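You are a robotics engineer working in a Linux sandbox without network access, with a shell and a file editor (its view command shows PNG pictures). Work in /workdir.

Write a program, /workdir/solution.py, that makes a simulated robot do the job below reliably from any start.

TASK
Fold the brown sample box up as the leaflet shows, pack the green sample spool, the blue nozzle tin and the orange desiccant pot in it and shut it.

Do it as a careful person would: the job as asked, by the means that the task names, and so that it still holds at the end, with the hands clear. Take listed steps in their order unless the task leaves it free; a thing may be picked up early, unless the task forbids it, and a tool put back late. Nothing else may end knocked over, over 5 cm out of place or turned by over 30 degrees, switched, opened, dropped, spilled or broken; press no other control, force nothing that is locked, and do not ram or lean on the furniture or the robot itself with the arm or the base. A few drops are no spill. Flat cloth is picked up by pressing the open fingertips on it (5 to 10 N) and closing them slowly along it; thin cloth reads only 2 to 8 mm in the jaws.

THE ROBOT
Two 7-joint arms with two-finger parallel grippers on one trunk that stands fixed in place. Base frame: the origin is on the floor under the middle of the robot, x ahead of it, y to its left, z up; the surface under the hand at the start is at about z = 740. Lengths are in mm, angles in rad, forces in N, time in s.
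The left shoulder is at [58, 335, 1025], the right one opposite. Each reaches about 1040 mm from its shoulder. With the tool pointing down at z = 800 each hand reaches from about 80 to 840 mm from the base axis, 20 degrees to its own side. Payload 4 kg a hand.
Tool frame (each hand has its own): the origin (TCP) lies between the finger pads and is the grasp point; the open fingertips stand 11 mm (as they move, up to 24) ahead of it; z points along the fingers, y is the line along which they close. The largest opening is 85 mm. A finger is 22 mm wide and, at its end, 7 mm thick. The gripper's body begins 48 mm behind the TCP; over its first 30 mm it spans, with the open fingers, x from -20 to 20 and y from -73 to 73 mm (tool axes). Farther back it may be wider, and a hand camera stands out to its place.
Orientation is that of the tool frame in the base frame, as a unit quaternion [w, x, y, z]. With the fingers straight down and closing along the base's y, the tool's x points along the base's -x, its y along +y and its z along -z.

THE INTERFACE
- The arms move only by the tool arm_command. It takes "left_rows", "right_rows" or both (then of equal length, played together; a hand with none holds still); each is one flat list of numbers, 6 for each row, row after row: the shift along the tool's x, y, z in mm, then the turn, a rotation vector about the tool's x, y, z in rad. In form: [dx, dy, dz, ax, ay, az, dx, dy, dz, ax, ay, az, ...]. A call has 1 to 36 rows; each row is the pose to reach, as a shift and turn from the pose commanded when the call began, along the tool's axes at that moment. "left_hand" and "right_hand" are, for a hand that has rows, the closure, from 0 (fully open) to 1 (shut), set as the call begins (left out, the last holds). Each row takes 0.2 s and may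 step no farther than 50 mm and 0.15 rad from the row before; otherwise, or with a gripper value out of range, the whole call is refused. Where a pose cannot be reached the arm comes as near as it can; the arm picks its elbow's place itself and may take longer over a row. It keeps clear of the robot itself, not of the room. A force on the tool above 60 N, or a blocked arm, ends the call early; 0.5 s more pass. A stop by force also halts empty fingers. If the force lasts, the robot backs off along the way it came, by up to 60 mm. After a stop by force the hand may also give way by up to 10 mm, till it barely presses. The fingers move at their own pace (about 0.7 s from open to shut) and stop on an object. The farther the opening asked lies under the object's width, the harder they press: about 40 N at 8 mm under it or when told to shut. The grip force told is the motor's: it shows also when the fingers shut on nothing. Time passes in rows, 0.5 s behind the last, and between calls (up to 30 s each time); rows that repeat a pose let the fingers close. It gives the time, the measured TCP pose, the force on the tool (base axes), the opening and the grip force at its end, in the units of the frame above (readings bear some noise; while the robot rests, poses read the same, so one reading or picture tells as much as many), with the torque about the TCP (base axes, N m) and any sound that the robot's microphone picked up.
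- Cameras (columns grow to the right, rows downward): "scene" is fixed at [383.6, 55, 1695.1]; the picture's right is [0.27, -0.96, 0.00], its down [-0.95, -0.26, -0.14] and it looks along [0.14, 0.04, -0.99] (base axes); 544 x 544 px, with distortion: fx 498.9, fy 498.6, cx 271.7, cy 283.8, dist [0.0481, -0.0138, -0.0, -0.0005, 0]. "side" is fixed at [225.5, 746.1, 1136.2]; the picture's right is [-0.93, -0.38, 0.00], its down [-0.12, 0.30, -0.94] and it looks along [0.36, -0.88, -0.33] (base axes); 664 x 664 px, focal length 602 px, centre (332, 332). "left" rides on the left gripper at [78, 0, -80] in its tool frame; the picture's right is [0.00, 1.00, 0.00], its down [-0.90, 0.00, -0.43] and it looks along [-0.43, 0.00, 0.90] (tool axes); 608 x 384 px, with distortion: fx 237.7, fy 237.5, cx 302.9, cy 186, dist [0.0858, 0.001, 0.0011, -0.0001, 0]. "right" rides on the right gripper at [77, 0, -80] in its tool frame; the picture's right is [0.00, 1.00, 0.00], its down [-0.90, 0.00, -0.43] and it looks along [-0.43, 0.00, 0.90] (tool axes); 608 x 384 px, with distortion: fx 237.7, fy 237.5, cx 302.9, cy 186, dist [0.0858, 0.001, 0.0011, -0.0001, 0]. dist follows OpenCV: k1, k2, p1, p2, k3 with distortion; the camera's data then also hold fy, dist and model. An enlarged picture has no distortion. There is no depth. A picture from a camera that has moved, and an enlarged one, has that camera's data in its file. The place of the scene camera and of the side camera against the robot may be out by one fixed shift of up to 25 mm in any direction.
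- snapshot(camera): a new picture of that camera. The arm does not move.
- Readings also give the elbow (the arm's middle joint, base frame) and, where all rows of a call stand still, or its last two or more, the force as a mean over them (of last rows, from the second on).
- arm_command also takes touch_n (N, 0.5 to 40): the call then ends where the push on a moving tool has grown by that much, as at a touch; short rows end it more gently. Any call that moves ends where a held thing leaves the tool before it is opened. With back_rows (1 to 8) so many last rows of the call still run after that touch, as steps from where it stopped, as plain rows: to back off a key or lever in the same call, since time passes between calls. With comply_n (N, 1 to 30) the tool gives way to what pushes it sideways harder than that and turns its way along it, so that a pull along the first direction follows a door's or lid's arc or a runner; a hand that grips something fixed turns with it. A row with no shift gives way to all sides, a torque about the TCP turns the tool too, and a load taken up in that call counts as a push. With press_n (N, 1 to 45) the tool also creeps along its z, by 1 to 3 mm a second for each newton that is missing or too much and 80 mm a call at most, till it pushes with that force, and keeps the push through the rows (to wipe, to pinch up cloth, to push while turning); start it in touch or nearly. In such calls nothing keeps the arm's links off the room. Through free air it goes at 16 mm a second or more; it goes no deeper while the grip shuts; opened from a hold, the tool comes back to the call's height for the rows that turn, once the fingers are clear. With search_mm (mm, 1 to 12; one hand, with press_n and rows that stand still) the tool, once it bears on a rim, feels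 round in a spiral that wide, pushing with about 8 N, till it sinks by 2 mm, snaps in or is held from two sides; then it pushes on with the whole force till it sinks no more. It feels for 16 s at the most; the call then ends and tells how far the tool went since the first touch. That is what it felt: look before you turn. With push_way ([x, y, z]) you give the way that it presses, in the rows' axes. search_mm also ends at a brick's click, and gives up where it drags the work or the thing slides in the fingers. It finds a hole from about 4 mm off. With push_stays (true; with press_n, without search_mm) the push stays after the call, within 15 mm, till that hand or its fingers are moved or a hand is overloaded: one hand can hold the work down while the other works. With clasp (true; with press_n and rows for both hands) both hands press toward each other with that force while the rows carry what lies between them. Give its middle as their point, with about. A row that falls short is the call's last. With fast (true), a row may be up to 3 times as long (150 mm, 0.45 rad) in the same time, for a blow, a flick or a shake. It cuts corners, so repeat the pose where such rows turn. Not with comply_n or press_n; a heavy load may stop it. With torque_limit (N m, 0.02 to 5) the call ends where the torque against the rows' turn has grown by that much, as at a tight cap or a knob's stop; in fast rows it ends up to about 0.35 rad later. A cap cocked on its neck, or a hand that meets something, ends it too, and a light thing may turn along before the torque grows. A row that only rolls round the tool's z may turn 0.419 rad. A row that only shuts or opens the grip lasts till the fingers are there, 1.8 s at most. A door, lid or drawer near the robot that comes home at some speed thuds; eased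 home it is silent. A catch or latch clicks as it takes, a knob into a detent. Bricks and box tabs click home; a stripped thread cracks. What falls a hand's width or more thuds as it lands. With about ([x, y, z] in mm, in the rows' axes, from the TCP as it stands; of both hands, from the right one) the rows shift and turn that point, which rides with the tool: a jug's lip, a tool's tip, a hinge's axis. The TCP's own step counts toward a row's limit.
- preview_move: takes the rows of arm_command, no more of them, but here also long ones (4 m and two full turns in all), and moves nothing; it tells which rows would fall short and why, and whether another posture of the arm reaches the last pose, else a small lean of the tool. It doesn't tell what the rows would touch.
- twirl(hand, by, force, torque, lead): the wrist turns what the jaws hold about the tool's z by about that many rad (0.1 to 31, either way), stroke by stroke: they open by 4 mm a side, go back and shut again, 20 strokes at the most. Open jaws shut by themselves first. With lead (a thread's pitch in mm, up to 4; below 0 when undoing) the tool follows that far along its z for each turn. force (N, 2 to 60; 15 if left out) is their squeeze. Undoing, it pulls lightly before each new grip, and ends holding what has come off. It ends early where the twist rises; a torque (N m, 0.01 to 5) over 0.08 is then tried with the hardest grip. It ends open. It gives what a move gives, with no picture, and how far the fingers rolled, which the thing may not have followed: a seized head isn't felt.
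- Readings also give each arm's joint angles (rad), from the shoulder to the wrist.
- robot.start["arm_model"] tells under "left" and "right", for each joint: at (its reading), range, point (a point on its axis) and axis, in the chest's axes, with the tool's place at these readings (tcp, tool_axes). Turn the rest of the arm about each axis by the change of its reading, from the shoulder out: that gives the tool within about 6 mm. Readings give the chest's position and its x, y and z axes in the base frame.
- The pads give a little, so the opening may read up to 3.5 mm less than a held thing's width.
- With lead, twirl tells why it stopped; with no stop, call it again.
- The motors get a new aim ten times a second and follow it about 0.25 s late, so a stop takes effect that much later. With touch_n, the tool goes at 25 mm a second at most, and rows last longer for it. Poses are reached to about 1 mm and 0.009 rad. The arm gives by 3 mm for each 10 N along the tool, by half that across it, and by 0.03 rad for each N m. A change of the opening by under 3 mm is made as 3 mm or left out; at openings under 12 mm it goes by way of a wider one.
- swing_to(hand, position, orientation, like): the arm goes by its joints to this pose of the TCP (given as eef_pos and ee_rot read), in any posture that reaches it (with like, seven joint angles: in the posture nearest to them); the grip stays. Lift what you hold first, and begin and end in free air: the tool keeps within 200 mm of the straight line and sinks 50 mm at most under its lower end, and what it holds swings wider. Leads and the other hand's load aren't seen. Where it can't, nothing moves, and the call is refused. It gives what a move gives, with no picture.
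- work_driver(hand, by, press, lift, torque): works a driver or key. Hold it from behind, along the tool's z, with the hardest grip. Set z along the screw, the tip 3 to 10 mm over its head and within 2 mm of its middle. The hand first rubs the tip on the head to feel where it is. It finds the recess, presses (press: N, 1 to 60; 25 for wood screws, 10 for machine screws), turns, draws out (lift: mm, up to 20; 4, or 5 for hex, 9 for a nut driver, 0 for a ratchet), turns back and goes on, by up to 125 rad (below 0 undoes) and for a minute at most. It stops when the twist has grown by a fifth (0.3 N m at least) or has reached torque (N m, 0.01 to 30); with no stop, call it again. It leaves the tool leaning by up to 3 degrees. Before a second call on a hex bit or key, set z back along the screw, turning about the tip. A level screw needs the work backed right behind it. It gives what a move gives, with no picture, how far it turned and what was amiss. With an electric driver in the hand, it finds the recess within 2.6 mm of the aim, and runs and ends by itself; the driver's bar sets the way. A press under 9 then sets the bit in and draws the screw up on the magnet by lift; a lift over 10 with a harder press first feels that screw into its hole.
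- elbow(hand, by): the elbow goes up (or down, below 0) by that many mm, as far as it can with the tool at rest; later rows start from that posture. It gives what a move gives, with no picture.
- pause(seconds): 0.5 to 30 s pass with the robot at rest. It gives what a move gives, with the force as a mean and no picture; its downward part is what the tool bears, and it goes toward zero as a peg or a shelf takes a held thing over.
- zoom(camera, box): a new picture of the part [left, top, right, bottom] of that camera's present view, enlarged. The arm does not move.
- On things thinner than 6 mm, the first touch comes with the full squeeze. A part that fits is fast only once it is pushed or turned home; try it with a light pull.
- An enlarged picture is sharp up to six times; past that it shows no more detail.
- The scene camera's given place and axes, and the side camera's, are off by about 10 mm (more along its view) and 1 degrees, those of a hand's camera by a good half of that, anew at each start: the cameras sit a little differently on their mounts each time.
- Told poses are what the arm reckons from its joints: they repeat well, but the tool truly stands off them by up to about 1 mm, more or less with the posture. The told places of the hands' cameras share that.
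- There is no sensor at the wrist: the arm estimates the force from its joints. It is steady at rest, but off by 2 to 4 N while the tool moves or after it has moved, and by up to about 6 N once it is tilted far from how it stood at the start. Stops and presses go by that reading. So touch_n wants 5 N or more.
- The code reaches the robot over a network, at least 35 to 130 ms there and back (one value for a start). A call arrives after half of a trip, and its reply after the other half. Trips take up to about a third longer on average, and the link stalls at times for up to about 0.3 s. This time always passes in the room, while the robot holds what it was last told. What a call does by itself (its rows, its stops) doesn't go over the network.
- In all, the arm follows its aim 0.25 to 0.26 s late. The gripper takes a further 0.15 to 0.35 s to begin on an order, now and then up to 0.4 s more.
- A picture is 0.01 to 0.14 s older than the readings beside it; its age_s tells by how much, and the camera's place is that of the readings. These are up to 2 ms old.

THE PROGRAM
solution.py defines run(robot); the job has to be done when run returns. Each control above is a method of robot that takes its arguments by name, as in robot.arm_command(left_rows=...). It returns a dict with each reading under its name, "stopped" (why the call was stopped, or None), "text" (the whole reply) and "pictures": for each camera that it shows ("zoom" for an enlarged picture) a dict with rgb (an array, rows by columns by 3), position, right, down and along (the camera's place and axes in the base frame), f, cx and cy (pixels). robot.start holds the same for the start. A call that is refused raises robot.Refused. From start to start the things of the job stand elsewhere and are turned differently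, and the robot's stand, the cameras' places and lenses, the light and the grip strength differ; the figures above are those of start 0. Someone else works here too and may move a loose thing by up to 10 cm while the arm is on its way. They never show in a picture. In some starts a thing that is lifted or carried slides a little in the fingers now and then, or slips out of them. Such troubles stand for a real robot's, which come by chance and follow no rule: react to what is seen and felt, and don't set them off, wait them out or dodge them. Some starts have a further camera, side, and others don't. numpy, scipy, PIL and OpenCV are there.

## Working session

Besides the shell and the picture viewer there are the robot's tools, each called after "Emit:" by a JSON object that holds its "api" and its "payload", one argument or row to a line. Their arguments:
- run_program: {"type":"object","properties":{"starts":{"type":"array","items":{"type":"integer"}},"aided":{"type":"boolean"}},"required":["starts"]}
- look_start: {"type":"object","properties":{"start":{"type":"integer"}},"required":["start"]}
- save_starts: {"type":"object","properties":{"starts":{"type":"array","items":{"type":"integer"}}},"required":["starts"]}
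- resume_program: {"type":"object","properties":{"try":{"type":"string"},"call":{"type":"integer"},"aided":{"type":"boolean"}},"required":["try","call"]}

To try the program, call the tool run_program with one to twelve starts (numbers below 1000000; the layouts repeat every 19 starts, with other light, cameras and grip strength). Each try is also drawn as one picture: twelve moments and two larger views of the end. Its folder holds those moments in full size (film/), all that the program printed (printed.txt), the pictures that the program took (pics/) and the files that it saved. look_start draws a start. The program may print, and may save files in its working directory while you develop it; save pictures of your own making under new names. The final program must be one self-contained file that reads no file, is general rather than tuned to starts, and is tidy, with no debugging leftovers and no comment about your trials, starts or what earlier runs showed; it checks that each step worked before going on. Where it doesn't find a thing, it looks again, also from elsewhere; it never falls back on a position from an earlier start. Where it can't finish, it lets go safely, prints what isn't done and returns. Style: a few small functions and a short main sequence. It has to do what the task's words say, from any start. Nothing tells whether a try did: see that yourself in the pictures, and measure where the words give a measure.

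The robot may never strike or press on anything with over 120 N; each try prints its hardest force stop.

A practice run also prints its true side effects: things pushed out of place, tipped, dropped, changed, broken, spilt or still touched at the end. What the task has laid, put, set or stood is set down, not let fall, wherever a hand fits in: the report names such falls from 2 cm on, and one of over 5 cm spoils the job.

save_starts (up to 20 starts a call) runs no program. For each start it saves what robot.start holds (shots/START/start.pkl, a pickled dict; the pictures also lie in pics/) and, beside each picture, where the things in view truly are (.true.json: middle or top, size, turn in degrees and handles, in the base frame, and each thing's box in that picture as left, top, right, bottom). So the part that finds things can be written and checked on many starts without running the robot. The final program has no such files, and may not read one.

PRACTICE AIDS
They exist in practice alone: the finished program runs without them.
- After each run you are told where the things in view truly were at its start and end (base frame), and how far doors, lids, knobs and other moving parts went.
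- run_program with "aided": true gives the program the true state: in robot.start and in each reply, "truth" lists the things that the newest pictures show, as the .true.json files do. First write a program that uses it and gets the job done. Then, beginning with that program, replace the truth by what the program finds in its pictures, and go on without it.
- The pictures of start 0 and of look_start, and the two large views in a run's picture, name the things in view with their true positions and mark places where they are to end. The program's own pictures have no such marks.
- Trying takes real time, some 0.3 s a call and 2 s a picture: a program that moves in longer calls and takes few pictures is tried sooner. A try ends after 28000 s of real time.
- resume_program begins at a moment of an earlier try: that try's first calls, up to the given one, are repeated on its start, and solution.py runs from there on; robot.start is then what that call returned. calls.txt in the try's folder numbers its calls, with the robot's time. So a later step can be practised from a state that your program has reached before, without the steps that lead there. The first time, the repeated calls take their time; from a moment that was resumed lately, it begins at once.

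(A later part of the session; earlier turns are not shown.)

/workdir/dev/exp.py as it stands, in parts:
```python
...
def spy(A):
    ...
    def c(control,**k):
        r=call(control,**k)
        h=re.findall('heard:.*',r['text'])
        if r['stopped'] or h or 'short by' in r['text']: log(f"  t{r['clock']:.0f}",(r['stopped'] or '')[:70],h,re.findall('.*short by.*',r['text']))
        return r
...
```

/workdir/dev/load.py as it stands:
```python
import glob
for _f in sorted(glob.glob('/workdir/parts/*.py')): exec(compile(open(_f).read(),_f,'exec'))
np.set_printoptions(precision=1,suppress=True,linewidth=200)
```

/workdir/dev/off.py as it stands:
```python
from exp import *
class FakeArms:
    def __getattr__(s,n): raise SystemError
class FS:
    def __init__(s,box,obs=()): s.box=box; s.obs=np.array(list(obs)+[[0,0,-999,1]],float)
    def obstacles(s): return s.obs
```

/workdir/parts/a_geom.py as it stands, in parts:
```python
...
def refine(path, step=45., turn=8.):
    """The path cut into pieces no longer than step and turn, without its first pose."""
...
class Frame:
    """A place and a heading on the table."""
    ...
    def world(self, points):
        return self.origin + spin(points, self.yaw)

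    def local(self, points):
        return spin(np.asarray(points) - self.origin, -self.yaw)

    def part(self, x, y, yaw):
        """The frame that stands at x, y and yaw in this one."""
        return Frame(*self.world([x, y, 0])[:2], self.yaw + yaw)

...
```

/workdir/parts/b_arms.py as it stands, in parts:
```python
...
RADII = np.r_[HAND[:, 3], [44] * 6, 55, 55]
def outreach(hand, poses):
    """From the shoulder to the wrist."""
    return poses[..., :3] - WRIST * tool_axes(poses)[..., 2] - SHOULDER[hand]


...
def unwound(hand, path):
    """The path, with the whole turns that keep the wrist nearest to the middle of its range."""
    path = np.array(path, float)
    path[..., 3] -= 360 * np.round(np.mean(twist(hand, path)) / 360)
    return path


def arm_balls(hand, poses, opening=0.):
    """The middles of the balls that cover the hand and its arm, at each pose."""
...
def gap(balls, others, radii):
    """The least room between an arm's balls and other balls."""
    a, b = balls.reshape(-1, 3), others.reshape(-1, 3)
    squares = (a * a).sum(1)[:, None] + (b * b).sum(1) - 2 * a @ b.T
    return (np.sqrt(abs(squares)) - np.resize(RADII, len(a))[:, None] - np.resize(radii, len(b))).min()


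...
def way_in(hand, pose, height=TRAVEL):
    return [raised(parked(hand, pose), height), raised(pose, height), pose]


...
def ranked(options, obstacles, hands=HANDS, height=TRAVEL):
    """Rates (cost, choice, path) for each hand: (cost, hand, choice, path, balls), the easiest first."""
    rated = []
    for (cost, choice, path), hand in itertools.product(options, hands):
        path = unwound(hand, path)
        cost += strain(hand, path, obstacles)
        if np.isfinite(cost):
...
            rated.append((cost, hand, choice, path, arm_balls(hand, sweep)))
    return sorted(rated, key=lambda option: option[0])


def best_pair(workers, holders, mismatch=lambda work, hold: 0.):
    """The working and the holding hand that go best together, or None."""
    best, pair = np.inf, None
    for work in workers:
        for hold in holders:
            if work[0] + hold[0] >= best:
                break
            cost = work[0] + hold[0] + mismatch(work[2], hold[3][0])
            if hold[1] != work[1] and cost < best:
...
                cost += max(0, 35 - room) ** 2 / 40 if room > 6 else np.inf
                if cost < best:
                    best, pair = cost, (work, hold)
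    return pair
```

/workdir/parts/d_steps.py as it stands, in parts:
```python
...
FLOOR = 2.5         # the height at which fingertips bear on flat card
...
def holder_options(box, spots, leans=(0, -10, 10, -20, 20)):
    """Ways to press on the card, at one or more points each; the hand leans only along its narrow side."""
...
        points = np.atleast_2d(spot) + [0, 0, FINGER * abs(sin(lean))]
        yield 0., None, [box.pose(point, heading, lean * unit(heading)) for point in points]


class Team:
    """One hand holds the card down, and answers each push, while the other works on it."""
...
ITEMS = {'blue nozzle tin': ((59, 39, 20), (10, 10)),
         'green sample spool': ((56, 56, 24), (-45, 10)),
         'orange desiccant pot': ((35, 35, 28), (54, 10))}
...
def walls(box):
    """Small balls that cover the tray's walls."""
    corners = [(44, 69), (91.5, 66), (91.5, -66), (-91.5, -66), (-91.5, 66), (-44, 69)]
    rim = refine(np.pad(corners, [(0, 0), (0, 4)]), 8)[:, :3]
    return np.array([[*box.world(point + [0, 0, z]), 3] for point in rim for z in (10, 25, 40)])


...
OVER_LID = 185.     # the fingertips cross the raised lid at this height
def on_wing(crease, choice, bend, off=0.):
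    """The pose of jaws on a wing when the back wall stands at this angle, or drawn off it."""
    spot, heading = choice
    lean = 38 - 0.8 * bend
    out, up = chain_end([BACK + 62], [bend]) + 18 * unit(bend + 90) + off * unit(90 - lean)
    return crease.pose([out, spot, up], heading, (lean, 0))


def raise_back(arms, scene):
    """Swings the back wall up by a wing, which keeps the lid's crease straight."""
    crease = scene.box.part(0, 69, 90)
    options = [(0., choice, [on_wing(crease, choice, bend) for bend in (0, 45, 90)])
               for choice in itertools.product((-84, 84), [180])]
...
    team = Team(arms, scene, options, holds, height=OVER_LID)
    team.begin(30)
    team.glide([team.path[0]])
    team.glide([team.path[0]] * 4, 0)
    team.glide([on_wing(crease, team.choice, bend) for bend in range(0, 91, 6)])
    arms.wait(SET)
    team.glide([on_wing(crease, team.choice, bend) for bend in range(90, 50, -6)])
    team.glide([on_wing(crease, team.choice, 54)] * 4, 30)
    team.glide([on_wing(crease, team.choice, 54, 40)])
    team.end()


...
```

```bash
cd /workdir && python - <<'EOF'
p='parts/b_arms.py'; s=open(p).read()
s=s.replace("sweep = np.vstack([refine(np.array(way_in(hand, path[0], height)), 45, 30), path])",
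 "sweep = np.vstack([refine(np.array(way_in(hand, path[0], height)), 45, 30), refine(np.vstack([path[0], path]), 40, 10)])")
s=s.replace("room = gap(work[4], hold[4][-len(hold[3]):], RADII)","room = gap(work[4], arm_balls(hold[1], hold[3]), RADII)")
open(p,'w').write(s)
p='parts/d_steps.py'; s=open(p).read()
s=s.replace("    holds = holder_options(scene.box, [(x, -40, FLOOR) for x in (-60, -30, 0, 30, 60)], (0, -8, 8))\n",
"    tray = walls(scene.box)\n    holds = [option for option in holder_options(scene.box, [(x, -39, FLOOR) for x in (-55, -30, 0, 30, 55)])\n             if gap(arm_balls('left', np.array(option[2])), tray[:, :3], tray[:, 3]) > 1]\n")
open(p,'w').write(s)
p='dev/exp.py'; s=open(p).read()
s=s.replace("re.findall('.{30}short by.{40}',r['text'])","re.findall('.*short by.*',r['text'])")
open(p,'w').write(s)
EOF
cat > /tmp/t.py <<'EOF'
import sys; sys.path.insert(0,'/workdir/dev')
from off import *
import time
for x,y,yaw in ((462,-95,6),(420,-60,0),(520,-60,0),(560,-60,0),(560,0,0),(560,-120,0),(500,0,0),(500,-60,-20),(500,-60,20)):
    F=Frame(x,y,yaw); S=FS(F,[[*F.world([*p,3+sz[2]/2]),sz[0]*.55] for sz,p in ITEMS.values()])
    crease = F.part(0, 69, 90); tray=walls(F); t=time.time()
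    options = [(0., choice, [on_wing(crease, choice, bend) for bend in (0, 45, 90)]) for choice in itertools.product((-84, 84), [180])]
    holds = [o for o in holder_options(F, [(x, -39, FLOOR) for x in (-55, -30, 0, 30, 55)]) if gap(arm_balls('left', np.array(o[2])), tray[:, :3], tray[:, 3]) > 1]
    try: T = Team(None, S, options, holds, height=OVER_LID)
    except Trouble: print(x,y,yaw,'none',len(holds),[ (r[1],r[2]) for r in ranked(options,S.obs)]); continue
    ps=unwound(T.hand,[on_wing(crease,T.choice,b) for b in range(0,91,10)])
    print(x,y,yaw,T.hand,T.choice,F.local(T.spot[:3]),T.spot[3:],min(round(gap(arm_balls(T.hand,p[None]),arm_balls(T.holder,T.spot[None]),RADII)) for p in ps), np.linalg.norm(outreach(T.hand,ps),axis=1)[[0,-1]],round(time.time()-t,1))
EOF
python /tmp/t.py
```

```text
462 -95 6 none 56 [('left', (84, 180)), ('right', (84, 180))]
420 -60 0 none 56 [('left', (-84, 180)), ('right', (84, 180))]
520 -60 0 none 56 [('left', (84, 180))]
560 -60 0 none 56 [('left', (84, 180))]
560 0 0 none 56 [('left', (84, 180))]
560 -120 0 none 56 []
500 0 0 none 56 [('left', (84, 180)), ('left', (-84, 180))]
500 -60 -20 left (84, 180) [ 30.  -39.    4.4] [205.    9.1   4.2] 16 [492.3 593.4] 0.1
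500 -60 20 none 56 [('right', (84, 180))]
```

```bash
cd /workdir; ls; wc -l parts/*.py dev/*.py; cat parts/a_geom.py parts/b_arms.py
```

```text
dev
parts
pics
runs
shots
solution.py
start0
   94 parts/a_geom.py
  188 parts/b_arms.py
  369 parts/d_steps.py
   46 dev/exp.py
  114 dev/lib.py
    3 dev/load.py
    6 dev/off.py
   47 dev/prim.py
   13 dev/rect.py
   15 dev/show.py
  895 total
"""Folds the sample box, packs it and shuts it.

Lengths are in mm, angles in degrees, and heights count from the table top.  The box
frame has its origin in the middle of the box's floor, x to the right, y toward the lid.
A pose is [x, y, z, heading, lean x, lean y]: the tip of the shut fingers, the side
that the hand's camera is on, and the way that the hand leans over from upright.
"""
import itertools
import re

import cv2
import numpy as np
from scipy.optimize import least_squares
from scipy.spatial.transform import Rotation

HANDS = ('left', 'right')
TABLE = 740.
TIP = 24.           # the shut fingertips stand this far ahead of the TCP
FINGER = 11.        # half the width of a finger


class Trouble(Exception):
    """A step did not go as planned."""


# ---------------------------------------------------------------- geometry

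def sin(angle):
    return np.sin(np.radians(angle))


def cos(angle):
    return np.cos(np.radians(angle))


def wrap(angle):
    return (angle + 180) % 360 - 180


def bearing(vector):
    return np.degrees(np.arctan2(vector[..., 1], vector[..., 0]))


def unit(angle):
    return np.array([cos(angle), sin(angle)])


def spin(points, angle):
    """Points turned about the upright axis."""
    points = np.array(points, float)
    points[..., :2] = points[..., :2] @ np.array([unit(angle), unit(angle + 90)])
    return points


def tool_axes(poses):
    """The tool's axes, as columns, for one pose or many."""
    heading, lean_x, lean_y = np.radians(np.asarray(poses, float)[..., 3:]).T
    zero = 0 * heading
    lean = Rotation.from_rotvec(np.transpose([-lean_y, lean_x, zero]))
    return (lean * Rotation.from_rotvec(np.transpose([zero, zero, heading]))).as_matrix() * [1, -1, -1]


def raised(pose, height):
    return np.r_[pose[:2], max(pose[2], height), pose[3:]]


def refine(path, step=45., turn=8.):
    """The path cut into pieces no longer than step and turn, without its first pose."""
    pieces = []
    for a, b in zip(path[:-1], path[1:]):
        d = b - a
        n = int(max(np.linalg.norm(d[:3]) / step, (abs(d[3]) + np.linalg.norm(d[4:])) / turn)) + 1
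        pieces.append(np.linspace(a, b, n + 1)[1:])
    return np.concatenate(pieces)


class Frame:
    """A place and a heading on the table."""

    def __init__(self, x, y, yaw):
        self.origin, self.yaw = np.array([x, y, 0.]), yaw

    def world(self, points):
        return self.origin + spin(points, self.yaw)

    def local(self, points):
        return spin(np.asarray(points) - self.origin, -self.yaw)

    def part(self, x, y, yaw):
        """The frame that stands at x, y and yaw in this one."""
        return Frame(*self.world([x, y, 0])[:2], self.yaw + yaw)

    def pose(self, point, heading, lean=(0, 0)):
        return np.r_[self.world(point), self.yaw + heading, spin(lean, self.yaw)]
# ---------------------------------------------------------------- the arms

SHOULDER = {'left': np.array([58., 335., 285.]), 'right': np.array([58., -335., 285.])}
PARK = {'left': np.array([350., 400., 170.]), 'right': np.array([350., -400., 170.])}
UPPER_ARM, FOREARM, WRIST = 420.8, 314.3, 333.5
TRAVEL = 95.        # the fingertips cross the work at this height
# Balls that cover a hand: place in the tool's axes, from the fingertips, radius, and shift along y as it opens.
HAND = np.array([[x, y * side, -z, radius, share * side] for side in (-1, 1) for x, y, z, radius, share in
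                 [(-5, 3, 7, 7, .5), (5, 3, 7, 7, .5), (0, 3, 22, 11, .5), (0, 8, 38, 13, .5), (0, 24, 52, 18, .4),
                  (0, 46, 76, 21, .1), (56, 25, 162, 23, 0)]]
                + [[0, 0, -80, 30, 0], [-36, 0, -116, 24, 0], [80, 0, -108, 24, 0], [52, 0, -130, 14, 0]]
                + [[0, 0, -z, 40, 0] for z in range(115, 270, 30)] + [[0, 0, -300, 44, 0], [0, 0, -WRIST, 44, 0]])
RADII = np.r_[HAND[:, 3], [44] * 6, 55, 55]


def outreach(hand, poses):
    """From the shoulder to the wrist."""
    return poses[..., :3] - WRIST * tool_axes(poses)[..., 2] - SHOULDER[hand]


def twist(hand, poses):
    """How far the wrist is turned from the middle of its range."""
    return poses[..., 3] - bearing(outreach(hand, poses))


def unwound(hand, path):
    """The path, with the whole turns that keep the wrist nearest to the middle of its range."""
    path = np.array(path, float)
    path[..., 3] -= 360 * np.round(np.mean(twist(hand, path)) / 360)
    return path


def arm_balls(hand, poses, opening=0.):
    """The middles of the balls that cover the hand and its arm, at each pose."""
    out = outreach(hand, poses)
    span = np.linalg.norm(out, axis=1, keepdims=True)
    along = out / span
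    side = np.cross([0, 0, 1], along)
    side /= np.linalg.norm(side, axis=1, keepdims=True)
    foot = np.minimum((UPPER_ARM ** 2 - FOREARM ** 2 + span ** 2) / (2 * span), UPPER_ARM)
    swivel = -0.17 * twist(hand, poses)[:, None]
    elbow = along * foot + np.sqrt(UPPER_ARM ** 2 - foot ** 2) * (
        cos(swivel) * np.cross(along, side) + sin(swivel) * side)
    arm = [out + (elbow - out) * t for t in np.arange(1, 8) / 7] + [elbow * 0.75]
    places = HAND[:, :3] + np.outer(HAND[:, 4], [0, opening, 0])
    fingers = poses[:, None, :3] + np.einsum('nij,mj->nmi', tool_axes(poses), places)
    return np.concatenate([fingers, SHOULDER[hand] + np.stack(arm, 1)], 1)


def gap(balls, others, radii):
    """The least room between an arm's balls and other balls."""
    a, b = balls.reshape(-1, 3), others.reshape(-1, 3)
    squares = (a * a).sum(1)[:, None] + (b * b).sum(1) - 2 * a @ b.T
    return (np.sqrt(abs(squares)) - np.resize(RADII, len(a))[:, None] - np.resize(radii, len(b))).min()


def compliance(hand, pose):
    """The matrix that tells by how many mm the fingertips give for each newton."""
    out = outreach(hand, pose)
    span = np.linalg.norm(out)
    give = span / 850 * np.outer([0.39, 0, 1], [0.39, 0, 1]) + np.diag([0.74, span / 620, 0])
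    return spin(spin(give, bearing(out)).T, bearing(out))


def pressing(hand, pose, force):
    """The aim that makes fingertips at this pose push with this force."""
    return pose + np.r_[compliance(hand, pose) @ force, 0, 0, 0]


def parked(hand, pose):
    """The pose at the side from which the hand comes to this one, and to which it returns."""
    return np.r_[PARK[hand], bearing(PARK[hand] - SHOULDER[hand]) + 0.85 * twist(hand, pose), 0, 0]


def way_in(hand, pose, height=TRAVEL):
    return [raised(parked(hand, pose), height), raised(pose, height), pose]


class Arms:
    """Moves the hands through poses and keeps the latest readings."""

    def __init__(self, robot):
        self.robot, self.reading, self.clicks, self.aim = robot, robot.start, 0, {}
        for hand, sense in zip(HANDS, (-1, 1)):
            wrist = np.degrees(self.reading[hand + '_joint angles'][6])
            self.aim[hand] = np.array([0, 0, 0, sense * wrist, 0, 0])
            self.aim[hand] = self.pose(hand)

    def pose(self, hand):
        """Where the hand is measured to be."""
        axes = Rotation.from_quat(np.roll(self.reading[hand + '_ee_rot'], -1)).as_matrix()
        tip = self.reading[hand + '_eef_pos'] + TIP * axes[:, 2] - [0, 0, TABLE]
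        lean = np.degrees(np.arccos(np.clip(-axes[2, 2], -1, 1))) * unit(bearing(-axes[:, 2]))
        upright = tool_axes([0, 0, 0, 0, *lean]).T @ axes[:, 0]
        near = self.aim[hand][3]
        return np.r_[tip, near + wrap(-bearing(upright) - near), lean]

    def give(self, hand):
        """How far the hand is pushed off its aim: a measure of the force on it."""
        return (self.pose(hand) - self.aim[hand])[:3]

    def opening(self, hand):
        return self.reading[hand + '_gripper_width']

    def call(self, control, **arguments):
        self.reading = getattr(self.robot, control)(**arguments)
        self.clicks += ''.join(re.findall('heard:.*', self.reading['text'])).count('click')
        return self.reading

    def rows(self, hand, poses):
        start, axes = tool_axes(self.aim[hand]), tool_axes(poses)
        shift = poses[:, :3] - TIP * axes[..., 2] - (self.aim[hand][:3] - TIP * start[:, 2])
        return np.c_[shift @ start, Rotation.from_matrix(start.T @ axes).as_rotvec()].ravel().tolist()

    def move(self, paths, openings=None, step=45., carrying=False, **options):
        """Runs each hand through its poses, all in the same calls."""
        paths = {h: refine(np.vstack([self.aim[h], p]), step) for h, p in paths.items()}
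        count = max(map(len, paths.values()))
        paths = {h: np.vstack([p] + [p[-1]] * (count - len(p))) for h, p in paths.items()}
        grips = {h + '_hand': 1 - mm / 85 for h, mm in (openings or {}).items()}
        while count:
            turned = np.max([abs(p[:, 3:] - self.aim[h][3:]).sum(1) for h, p in paths.items()], 0)
            n = min(36, count, *np.flatnonzero(turned > 165))
            rows = {h + '_rows': self.rows(h, p[:n]) for h, p in paths.items()}
            self.call('arm_command', **rows, **grips, **options)
            self.aim.update({h: p[n - 1] for h, p in paths.items()})
            stop = self.reading['stopped'] or ''
            if stop or 'short by' in self.reading['text']:
                self.aim.update({h: self.pose(h) for h in paths})
                if carrying or 'left the tool' not in stop:
                    raise Trouble(stop or 'a pose is out of reach')
                done = int(re.search(r'row (\d+)', stop)[1]) - 1
                return self.move({h: p[done:] for h, p in paths.items()}, openings, step, **options)
            paths, count = {h: p[n:] for h, p in paths.items()}, count - n

    def grip(self, hand, opening):
        self.move({hand: [self.aim[hand]] * 2}, {hand: opening})

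    def wait(self, seconds):
        self.call('pause', seconds=seconds)

    def park(self, *hands, height=TRAVEL):
        """Lifts the hands and takes them to the sides, one after the other."""
        for hand in hands:
            if np.linalg.norm(self.aim[hand][:2] - PARK[hand][:2]) > 5:
                self.move({hand: way_in(hand, self.aim[hand], height)[1::-1]})

    def enter(self, hand, pose, opening=0., height=TRAVEL):
        """Brings a parked hand to above the pose."""
        self.move({hand: way_in(hand, pose, height)[:2]}, {hand: opening})


def strain(hand, path, obstacles):
    """How awkward the path is for this arm; infinite where it can't be done."""
    span = np.linalg.norm(outreach(hand, path), axis=1)
    room = gap(arm_balls(hand, path), obstacles[:, :3], obstacles[:, 3])
    if span.max() > 715 or span.min() < 280 or room < 0 or path[:, 0].min() < 200:
        return np.inf
    return (max(0, span.max() - 660) ** 2 / 150 + max(0, 12 - room) + np.linalg.norm(path[:, 4:], axis=1).max() / 3
            + (abs(twist(hand, path)).max() / 120) ** 4 + span.max() / 200)


def ranked(options, obstacles, hands=HANDS, height=TRAVEL):
    """Rates (cost, choice, path) for each hand: (cost, hand, choice, path, balls), the easiest first."""
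    rated = []
    for (cost, choice, path), hand in itertools.product(options, hands):
        path = unwound(hand, path)
        cost += strain(hand, path, obstacles)
        if np.isfinite(cost):
            sweep = np.vstack([refine(np.array(way_in(hand, path[0], height)), 45, 30), refine(np.vstack([path[0], path]), 40, 10)])
            rated.append((cost, hand, choice, path, arm_balls(hand, sweep)))
    return sorted(rated, key=lambda option: option[0])


def best_pair(workers, holders, mismatch=lambda work, hold: 0.):
    """The working and the holding hand that go best together, or None."""
    best, pair = np.inf, None
    for work in workers:
        for hold in holders:
            if work[0] + hold[0] >= best:
                break
            cost = work[0] + hold[0] + mismatch(work[2], hold[3][0])
            if hold[1] != work[1] and cost < best:
                room = gap(work[4], arm_balls(hold[1], hold[3]), RADII)
                cost += max(0, 35 - room) ** 2 / 40 if room > 6 else np.inf
                if cost < best:
                    best, pair = cost, (work, hold)
    return pair
```

```bash
cd /workdir; cat parts/d_steps.py
```

```text
# ---------------------------------------------------------------- folding

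FLOOR = 2.5         # the height at which fingertips bear on flat card
HOLD = 32.          # N with which one hand holds the card down
BEAR = 15.          # N with which the other bears on an edge, so that friction lifts it
SET = 5.            # s for which a crease is held overbent, so that it stays


def chain_end(lengths, bends, short=0.):
    """Where the outer face of a chain of bent panels ends, less short: (out from the crease, up)."""
    slopes = np.cumsum(bends)
    lengths = np.r_[lengths[:-1], lengths[-1] - short]
    return np.array([lengths @ cos(slopes) + 1.5 * sin(slopes[-1]),
                     lengths @ sin(slopes) + 1.5 - 1.5 * cos(slopes[-1])])


def push(slope, along, across):
    """A force toward the crease along a panel at this slope, and across it the way it folds."""
    return across * unit(slope + 90) - along * unit(slope)


def holder_options(box, spots, leans=(0, -10, 10, -20, 20)):
    """Ways to press on the card, at one or more points each; the hand leans only along its narrow side."""
    for spot, heading, lean in itertools.product(spots, range(0, 360, 45), leans):
        points = np.atleast_2d(spot) + [0, 0, FINGER * abs(sin(lean))]
        yield 0., None, [box.pose(point, heading, lean * unit(heading)) for point in points]


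class Team:
    """One hand holds the card down, and answers each push, while the other works on it."""

    def __init__(self, arms, scene, options, holds, mismatch=lambda work, hold: 0., height=TRAVEL, weight=HOLD):
        obstacles = scene.obstacles()
        pair = best_pair(ranked(options, obstacles, height=height), ranked(holds, obstacles, height=height), mismatch)
        if pair is None:
            raise Trouble('no room for both hands')
        (_, self.hand, self.choice, self.path, _), (_, self.holder, _, (self.spot, *self.later), _) = pair
        self.arms, self.height, self.weight = arms, height, weight

    def holding(self, force=(0, 0, 0)):
        return pressing(self.holder, self.spot, [-force[0], -force[1], -self.weight])

    def begin(self, opening=0.):
        self.arms.enter(self.holder, self.spot, 0, self.height)
        self.arms.move({self.holder: [raised(self.spot, 12), self.spot, self.holding()]})
        self.arms.enter(self.hand, self.path[0], opening, self.height)

    def stroke(self, steps, opening=None):
        """Runs the working hand through (pose, force)."""
        turns = lambda pose: 360 * np.round((self.path[0][3] - pose[3]) / 360)
        work = [pressing(self.hand, pose + [0, 0, 0, turns(pose), 0, 0], force) for pose, force in steps]
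        self.arms.move({self.hand: work, self.holder: [self.holding(force) for _, force in steps]},
                       None if opening is None else {self.hand: opening})

    def glide(self, poses, opening=None):
        self.stroke([(pose, np.zeros(3)) for pose in poses], opening)

    def shift(self, spot, height):
        """Lets the holding hand press elsewhere."""
        way = [self.spot, raised(self.spot, height), raised(spot, height), spot]
        self.spot = spot
        self.arms.move({self.holder: way + [self.holding()]})

    def end(self):
        self.arms.park(self.hand, height=self.height)
        self.arms.move({self.holder: [self.spot]})
        self.arms.park(self.holder, height=self.height)


def at_crease(crease, choice, place, force=(0, 0), tilt=0.):
    """The pose and force for shut fingers whose inner lower edge is at place, (out, up) from the crease."""
    spot, heading, lean = choice[0], choice[1], np.add(choice[2], [tilt, 0])
    axes = tool_axes([0, 0, 0, heading, *lean])
    tip = [place[0], spot, place[1] + 7 * abs(axes[2, 1])] + FINGER * axes[:, 0] * np.sign(axes[0, 0])
    return crease.pose(tip, heading, lean), spin([force[0], 0, force[1]], crease.yaw)


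class Fold(Team):
    """Folds a chain of panels about a crease whose frame has x pointing out along the flat card."""

    def __init__(self, arms, scene, crease, lengths, spots, holds, end):
        self.crease, self.lengths, self.length = crease, lengths, sum(lengths)
        reach = [(self.length + 7, 0), (self.length / 2, self.length / 2), chain_end(lengths, end, 8)]
        choices = itertools.product(spots, (0, 180), itertools.product((0, -8), (0, -12, 12, -22, 22)))
        options = [(abs(choice[0] - spots[0]) / 25 - choice[2][0] / 2, choice,
                    [at_crease(crease, choice, place)[0] for place in reach]) for choice in choices]
        super().__init__(arms, scene, options, holder_options(scene.box, holds), lambda work, hold: abs(crease.local(hold[:3])[1] - work[0]) / 12)

    def trace(self, points):
        self.stroke([at_crease(self.crease, self.choice, *point) for point in points])

    def miss(self, place):
        """How far the fingers are measured to stand off this place, out and up."""
        wanted = at_crease(self.crease, self.choice, place)[0]
        return spin((self.arms.pose(self.hand) - wanted)[:3], -self.crease.yaw)[[0, 2]]

    def feel_edge(self, force):
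        """Bears on the flat panel's edge and sets the crease by where that is."""
        start = self.length + 7
        self.trace([((start, 10),), ((start, 0), (0, -5))])
        for _ in range(3):
            self.trace([((self.length, 0), (-force, -5))] * 2)
            miss = self.miss((self.length, 0))[0]
            self.crease = self.crease.part(miss, 0, 0)
            if abs(miss) < 2:
                return
        raise Trouble('no edge where the panel should end')

    def lift(self, shares, slope):
        """Lifts the edge by friction up to this slope, which leaves it standing off the table."""
        for force in (BEAR, BEAR + 3, BEAR + 6):
            self.feel_edge(force)
            points = [(chain_end(self.lengths, np.multiply(shares, s)), push(s, force, min(s / 6 - 2, 3)))
                      for s in np.arange(0, slope + 1, 5)]
            self.trace(points[:7])
            held = np.linalg.norm(self.arms.give(self.hand)) > 4
            if held:
                self.trace(points[7:])
                self.arms.wait(2)
            (out, up), far = points[-1 if held else 6][0], self.length + 7
            self.trace([((out + 10, up + 2),), ((far, up * 0.7),), ((far, 1),)])
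            if held:
                return
        raise Trouble('the edge slips off the fingers')

    def bend(self, shapes, grip, force=4.):
        """Pushes the panels through these shapes, reaching grip past the edge, and holds the last."""
        points = []
        for bends in shapes:
            slope = sum(bends)
            place = chain_end(self.lengths, bends, grip * (slope >= 90)) - [0, grip * (slope < 90)]
            points.append((np.maximum(place, [-np.inf, 1]), push(slope, 4 * max(0, cos(slope)), 4)))
        self.trace(points + [(points[-1][0], push(slope, 0, force))])
        self.arms.wait(SET)
        self.trace([(place,) for place, _ in points[:len(points) // 4:-1]])


def fold_side(arms, scene, side):
    crease = scene.box.part(91.5 * side, 0, 90 - 90 * side)
    fold = Fold(arms, scene, crease, [41.3], (0, -30, 30), [(-55 * side, y, FLOOR) for y in (-30, 0, 30)], [149])
    fold.begin()
    fold.lift([1], 60)
    fold.bend(np.linspace(20, 149, 12)[:, None], 8, 8)
    fold.end()


def ear_sweep(box, side, end, choice):
    """Poses that swing an ear round; the fingers roll toward its root, so as not to drag the side in."""
    heading, lean = choice
    axes = tool_axes([0, 0, 0, heading, *lean])
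    for angle in np.linspace(-35, 140, 15):
        along, out = np.array([[-side * sin(angle), end * cos(angle), 0], [side * cos(angle), end * sin(angle), 0]])
        thick = 1.5 + FINGER * abs(out @ axes[:, :2]).sum() + 25 * max(0, out @ axes[:, 2])
        radius = np.interp(angle, [10, 90, 140], [43, 28, 28])
        yield box.pose([92.5 * side, 65.7 * end, 12] + radius * along + thick * out, heading, lean)


def fold_ears(arms, scene, side, ends=(-1, 1)):
    leans = [(0, 0)] + [lean * unit(way) for lean in (10, 20) for way in range(0, 360, 45)]
    options = [(0., choice, [pose for end in ends for pose in list(ear_sweep(scene.box, side, end, choice))[::2]])
               for choice in itertools.product(range(0, 360, 45), leans)]
    team = Team(arms, scene, options, holder_options(scene.box, [(-50 * side, y, FLOOR) for y in (-25, 0, 25)]))
    team.begin()
    for end in ends:
        poses = list(ear_sweep(scene.box, side, end, team.choice))
        team.glide([raised(poses[0], 62)] + poses)
        arms.wait(SET)
        team.glide(poses[:6:-1] + [raised(poses[7], 62)])
    team.end()


FRONT = [41.1, 6.8, 38.1]       # the front wall, its top and the inner wall


def raise_front(arms, scene):
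    shapes = [(0, 15, 3), (0, 24, 6), (8, 32, 10), (20, 38, 13), (35, 40, 13), (50, 40, 13), (70, 36, 12), (92, 32, 8)]
    fold = Fold(arms, scene, scene.box.part(0, -69, -90), FRONT, (0, -20, 20), [(x, 45, FLOOR) for x in (-30, 0, 30)], shapes[-1])
    fold.begin()
    fold.lift((0, 0.7, 0.3), 65)
    fold.bend(shapes, 16)
    fold.trace([((60, 50),)])
    fold.end()


def drawback(opening):
    """How far the open fingertips stand behind the shut ones."""
    return 57 * (cos(5.9) - np.sqrt(1 - (opening / 114 - sin(5.9)) ** 2))


def straddling(crease, choice, place, opening, lean):
    """The pose of open jaws, leaning outward, whose inner pad ends at place, (out, up) from the crease."""
    spot, heading, aside = choice
    out, up = place + opening / 2 * unit(-lean) - drawback(opening) * unit(90 - lean)
    return crease.pose([out, spot, up], heading, (lean, aside))


# Bends of the front's three creases, the hand's lean and its downward push, as the inner wall is rolled in.
ROLL = [[((30, 24, 7), 25, 0), ((49, 24, 7), 25, 0), ((70, 34, 11), 25, 1), ((86, 35, 10), 25, 3),
         ((86, 42, 24), 25, 5), ((87, 48, 42), 25, 7)],
        [((90, 48, 60), 25, 8)], [((90, 48, 80), 25, 8)], [((90, 50, 92), 22, 8)], [((90, 52, 103), 15, 7)],
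        [((90, 56, 112), 7, 5)]]


def rolling(crease, choice, bends, lean, force):
    """The pose, force and opening that hold the front's panels in this shape."""
    place = chain_end(FRONT, bends, 9) + 7 * np.clip((180 - lean - sum(bends)) / 15, 0, 1) * unit(-lean)
    opening = 44 if sum(bends) < 180 else (1.5 - place[0]) / cos(lean)
    return straddling(crease, choice, place, opening, lean), [0, 0, -force], opening


def lock_front(arms, scene):
    """One hand rolls the inner wall over the ears and pinches it; the other then presses its tabs home."""
    crease = scene.box.part(0, -69, -90)
    options = [(0., choice, [rolling(crease, choice, *ROLL[i][0])[0] for i in (0, 1, -1)])
               for choice in itertools.product((-35, 35), (-90, 90), (0, -10, 10))]
    holds = [[(x / 2, 45, FLOOR), (x, -64, 44)] for x in (-72, 72)]
    team = Team(arms, scene, options, holder_options(scene.box, holds), height=110)
    team.begin(44)
    for stage in ROLL:
        steps = [rolling(crease, team.choice, *shape) for shape in stage]
        team.stroke([step[:2] for step in steps + steps[-1:] * 2], steps[-1][2])
    pinch = straddling(crease, team.choice, np.array([-8.5, 12]), 10, 0)
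    team.glide([pinch] * 3, 10)
    clicks = arms.clicks
    team.shift(team.later[0], 62)
    for _ in range(4):
        team.glide([pinch] * 4, 0)
        team.glide([pinch] * 4, 15)
        if arms.clicks >= clicks + 2:
            break
    team.glide([pinch] * 3, 26)
    team.end()
    if arms.clicks < clicks + 2:
        raise Trouble('the tabs do not click')


# ---------------------------------------------------------------- packing

# Length, width and height, and the place in the box.
ITEMS = {'blue nozzle tin': ((59, 39, 20), (10, 10)),
         'green sample spool': ((56, 56, 24), (-45, 10)),
         'orange desiccant pot': ((35, 35, 28), (54, 10))}


def grasp(frame, size, heading, lean, height=0.):
    """The pose and opening of jaws that hold an item standing in this frame, at this height."""
    width = size[heading % 180 == 0]
    up = 5 + FINGER * abs(sin(lean)) - drawback(width)
    aside = (up - size[2] / 2) * np.tan(np.radians(lean))
    return frame.pose([*aside * unit(heading), up + height], heading, lean * unit(heading)), width


def walls(box):
    """Small balls that cover the tray's walls."""
    corners = [(44, 69), (91.5, 66), (91.5, -66), (-91.5, -66), (-91.5, 66), (-44, 69)]
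    rim = refine(np.pad(corners, [(0, 0), (0, 4)]), 8)[:, :3]
    return np.array([[*box.world(point + [0, 0, z]), 3] for point in rim for z in (10, 25, 40)])


def carry(arms, scene, name):
    """Picks an item up and sets it down at its place in the tray."""
    size, place = ITEMS[name]
    item, obstacles = scene.item(name), np.vstack([scene.obstacles(name), walls(scene.box)])
    options = []
    for heading, lean, turn in itertools.product(range(0, 360, 15), (0, -12, 12, -24, 24), (0, 180)):
        if size[0] == size[1] or heading % 90 == 0:
            goal = scene.box.part(*place, turn + (90 if size[0] != size[1] else -heading))
            (pick, width), (put, _) = grasp(item, size, heading, lean), grasp(goal, size, heading, lean, 3)
            put[3] = pick[3] + wrap(put[3] - pick[3])
            room = min(gap(arm_balls('left', np.array([pick, raised(pick, 30)]), width + slack), obstacles[:, :3], obstacles[:, 3])
                       for slack in (0, 22))
            path = [pick, pick + [0, 0, 52, 0, 0, 0], put + [0, 0, 49, 0, 0, 0], put]
            options.append((abs(put[3] - pick[3]) / 90 + max(0, 8 - room) * 2, width, path))
    _, hand, width, path, _ = ranked(options, scene.obstacles(name))[0]
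    arms.enter(hand, path[0], width + 22)
    arms.move({hand: path[:1]})
    arms.grip(hand, width - 6)
    try:
        arms.move({hand: [*path[1:3], path[3] + [0, 0, 8, 0, 0, 0], path[3]]}, step=30, carrying=True)
    except Trouble:
        pass
    arms.grip(hand, width + 12)
    arms.park(hand)


def slide(arms, scene, frames):
    """Takes the tray by its front wall and slides it through these frames."""
    options = [(0., None, refine(np.array([frame.pose([0, -65.6, 15], heading) for frame in [scene.box] * 2 + frames])))
               for heading in (0, 180)]
    _, hand, _, path, _ = ranked(options, scene.obstacles())[0]
    arms.enter(hand, path[0], 30)
    arms.move({hand: path[:1]})
    arms.grip(hand, 0)
    arms.move({hand: path}, step=20, carrying=True)
    arms.grip(hand, 30)
    arms.park(hand)


# ---------------------------------------------------------------- the lid

def fold_rim(arms, scene, crease, length, spots, holds, end=168):
    fold = Fold(arms, scene, crease, [length], spots, holds, [end])
    fold.begin()
    fold.lift([1], 60)
    fold.bend(np.linspace(20, end, 13)[:, None], 7, 8)
    fold.end()


def fold_wing(arms, scene, side):
    crease = scene.box.part(86.8 * side, 187, 90 - 90 * side)
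    fold_rim(arms, scene, crease, 31, (0, -12, 12), [(-48 * side, y, FLOOR) for y in (160, 187, 210)])


def fold_flap(arms, scene):
    fold_rim(arms, scene, scene.box.part(0, 238, 90), 32.4, (0, -40, 40), [(x, 145, FLOOR) for x in (-50, 0, 50)], 178)


BACK = 41.2         # the back wall's height
OVER_LID = 185.     # the fingertips cross the raised lid at this height


def on_wing(crease, choice, bend, off=0.):
    """The pose of jaws on a wing when the back wall stands at this angle, or drawn off it."""
    spot, heading = choice
    lean = 38 - 0.8 * bend
    out, up = chain_end([BACK + 62], [bend]) + 18 * unit(bend + 90) + off * unit(90 - lean)
    return crease.pose([out, spot, up], heading, (lean, 0))


def raise_back(arms, scene):
    """Swings the back wall up by a wing, which keeps the lid's crease straight."""
    crease = scene.box.part(0, 69, 90)
    options = [(0., choice, [on_wing(crease, choice, bend) for bend in (0, 45, 90)])
               for choice in itertools.product((-84, 84), [180])]
    tray = walls(scene.box)
    holds = [option for option in holder_options(scene.box, [(x, -39, FLOOR) for x in (-55, -30, 0, 30, 55)])
             if gap(arm_balls('left', np.array(option[2])), tray[:, :3], tray[:, 3]) > 1]
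    team = Team(arms, scene, options, holds, height=OVER_LID)
    team.begin(30)
    team.glide([team.path[0]])
    team.glide([team.path[0]] * 4, 0)
    team.glide([on_wing(crease, team.choice, bend) for bend in range(0, 91, 6)])
    arms.wait(SET)
    team.glide([on_wing(crease, team.choice, bend) for bend in range(90, 50, -6)])
    team.glide([on_wing(crease, team.choice, 54)] * 4, 30)
    team.glide([on_wing(crease, team.choice, 54, 40)])
    team.end()


# Bends of the back wall and the lid, how far from its crease the lid is pushed, the hand's lean and the push.
CLOSE = [(16, 0, 145, 45, 0), (20, 0, 104, 45, 0), (30, 0, 104, 45, 0), (40, 0, 104, 45, 0), (50, 3, 104, 48, 0),
         (55, 14, 100, 50, 1), (57, 14, 50, 50, 1), (62, 5, 0, 50, 1), (75, 0, -4, 40, 2), (90, 0, -4, 30, 4),
         (90, 12, 10, 25, 3), (90, 30, 15, 18, 3), (90, 50, 15, 10, 4), (90, 65, 15, 4, 4),
         (90, 78, 16, 0, 5), (90, 86, 20, 0, 5), (90, 89, 45, 0, 3), (90, 90, 80, 0, 2), (90, 91, 112, 0, 2)]


def closing(crease, choice, wall, lid, reach, tilt, force):
    return at_crease(crease, choice, chain_end([BACK, reach], [wall, lid]), push(wall + lid, 0, force), tilt)


def shut_lid(arms, scene):
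    """One hand backs the front wall while the other rolls the lid over its crease and presses it home."""
    crease, front = scene.box.part(0, 69, 90), scene.box.part(0, -69, -90)
    options = [(0., choice, [closing(crease, choice, *CLOSE[i])[0] for i in (0, 5, 7, 9, 14, -1)])
               for choice in itertools.product([0], [0], [(0, 0), (0, -10), (0, 10)])]
    stops = [(0., None, [at_crease(front, (0, 0, (28, aside)), (3, 28))[0]]) for aside in (0, -10, 10)]
    team = Team(arms, scene, options, stops, height=OVER_LID, weight=0)
    team.begin()
    return team, crease
```

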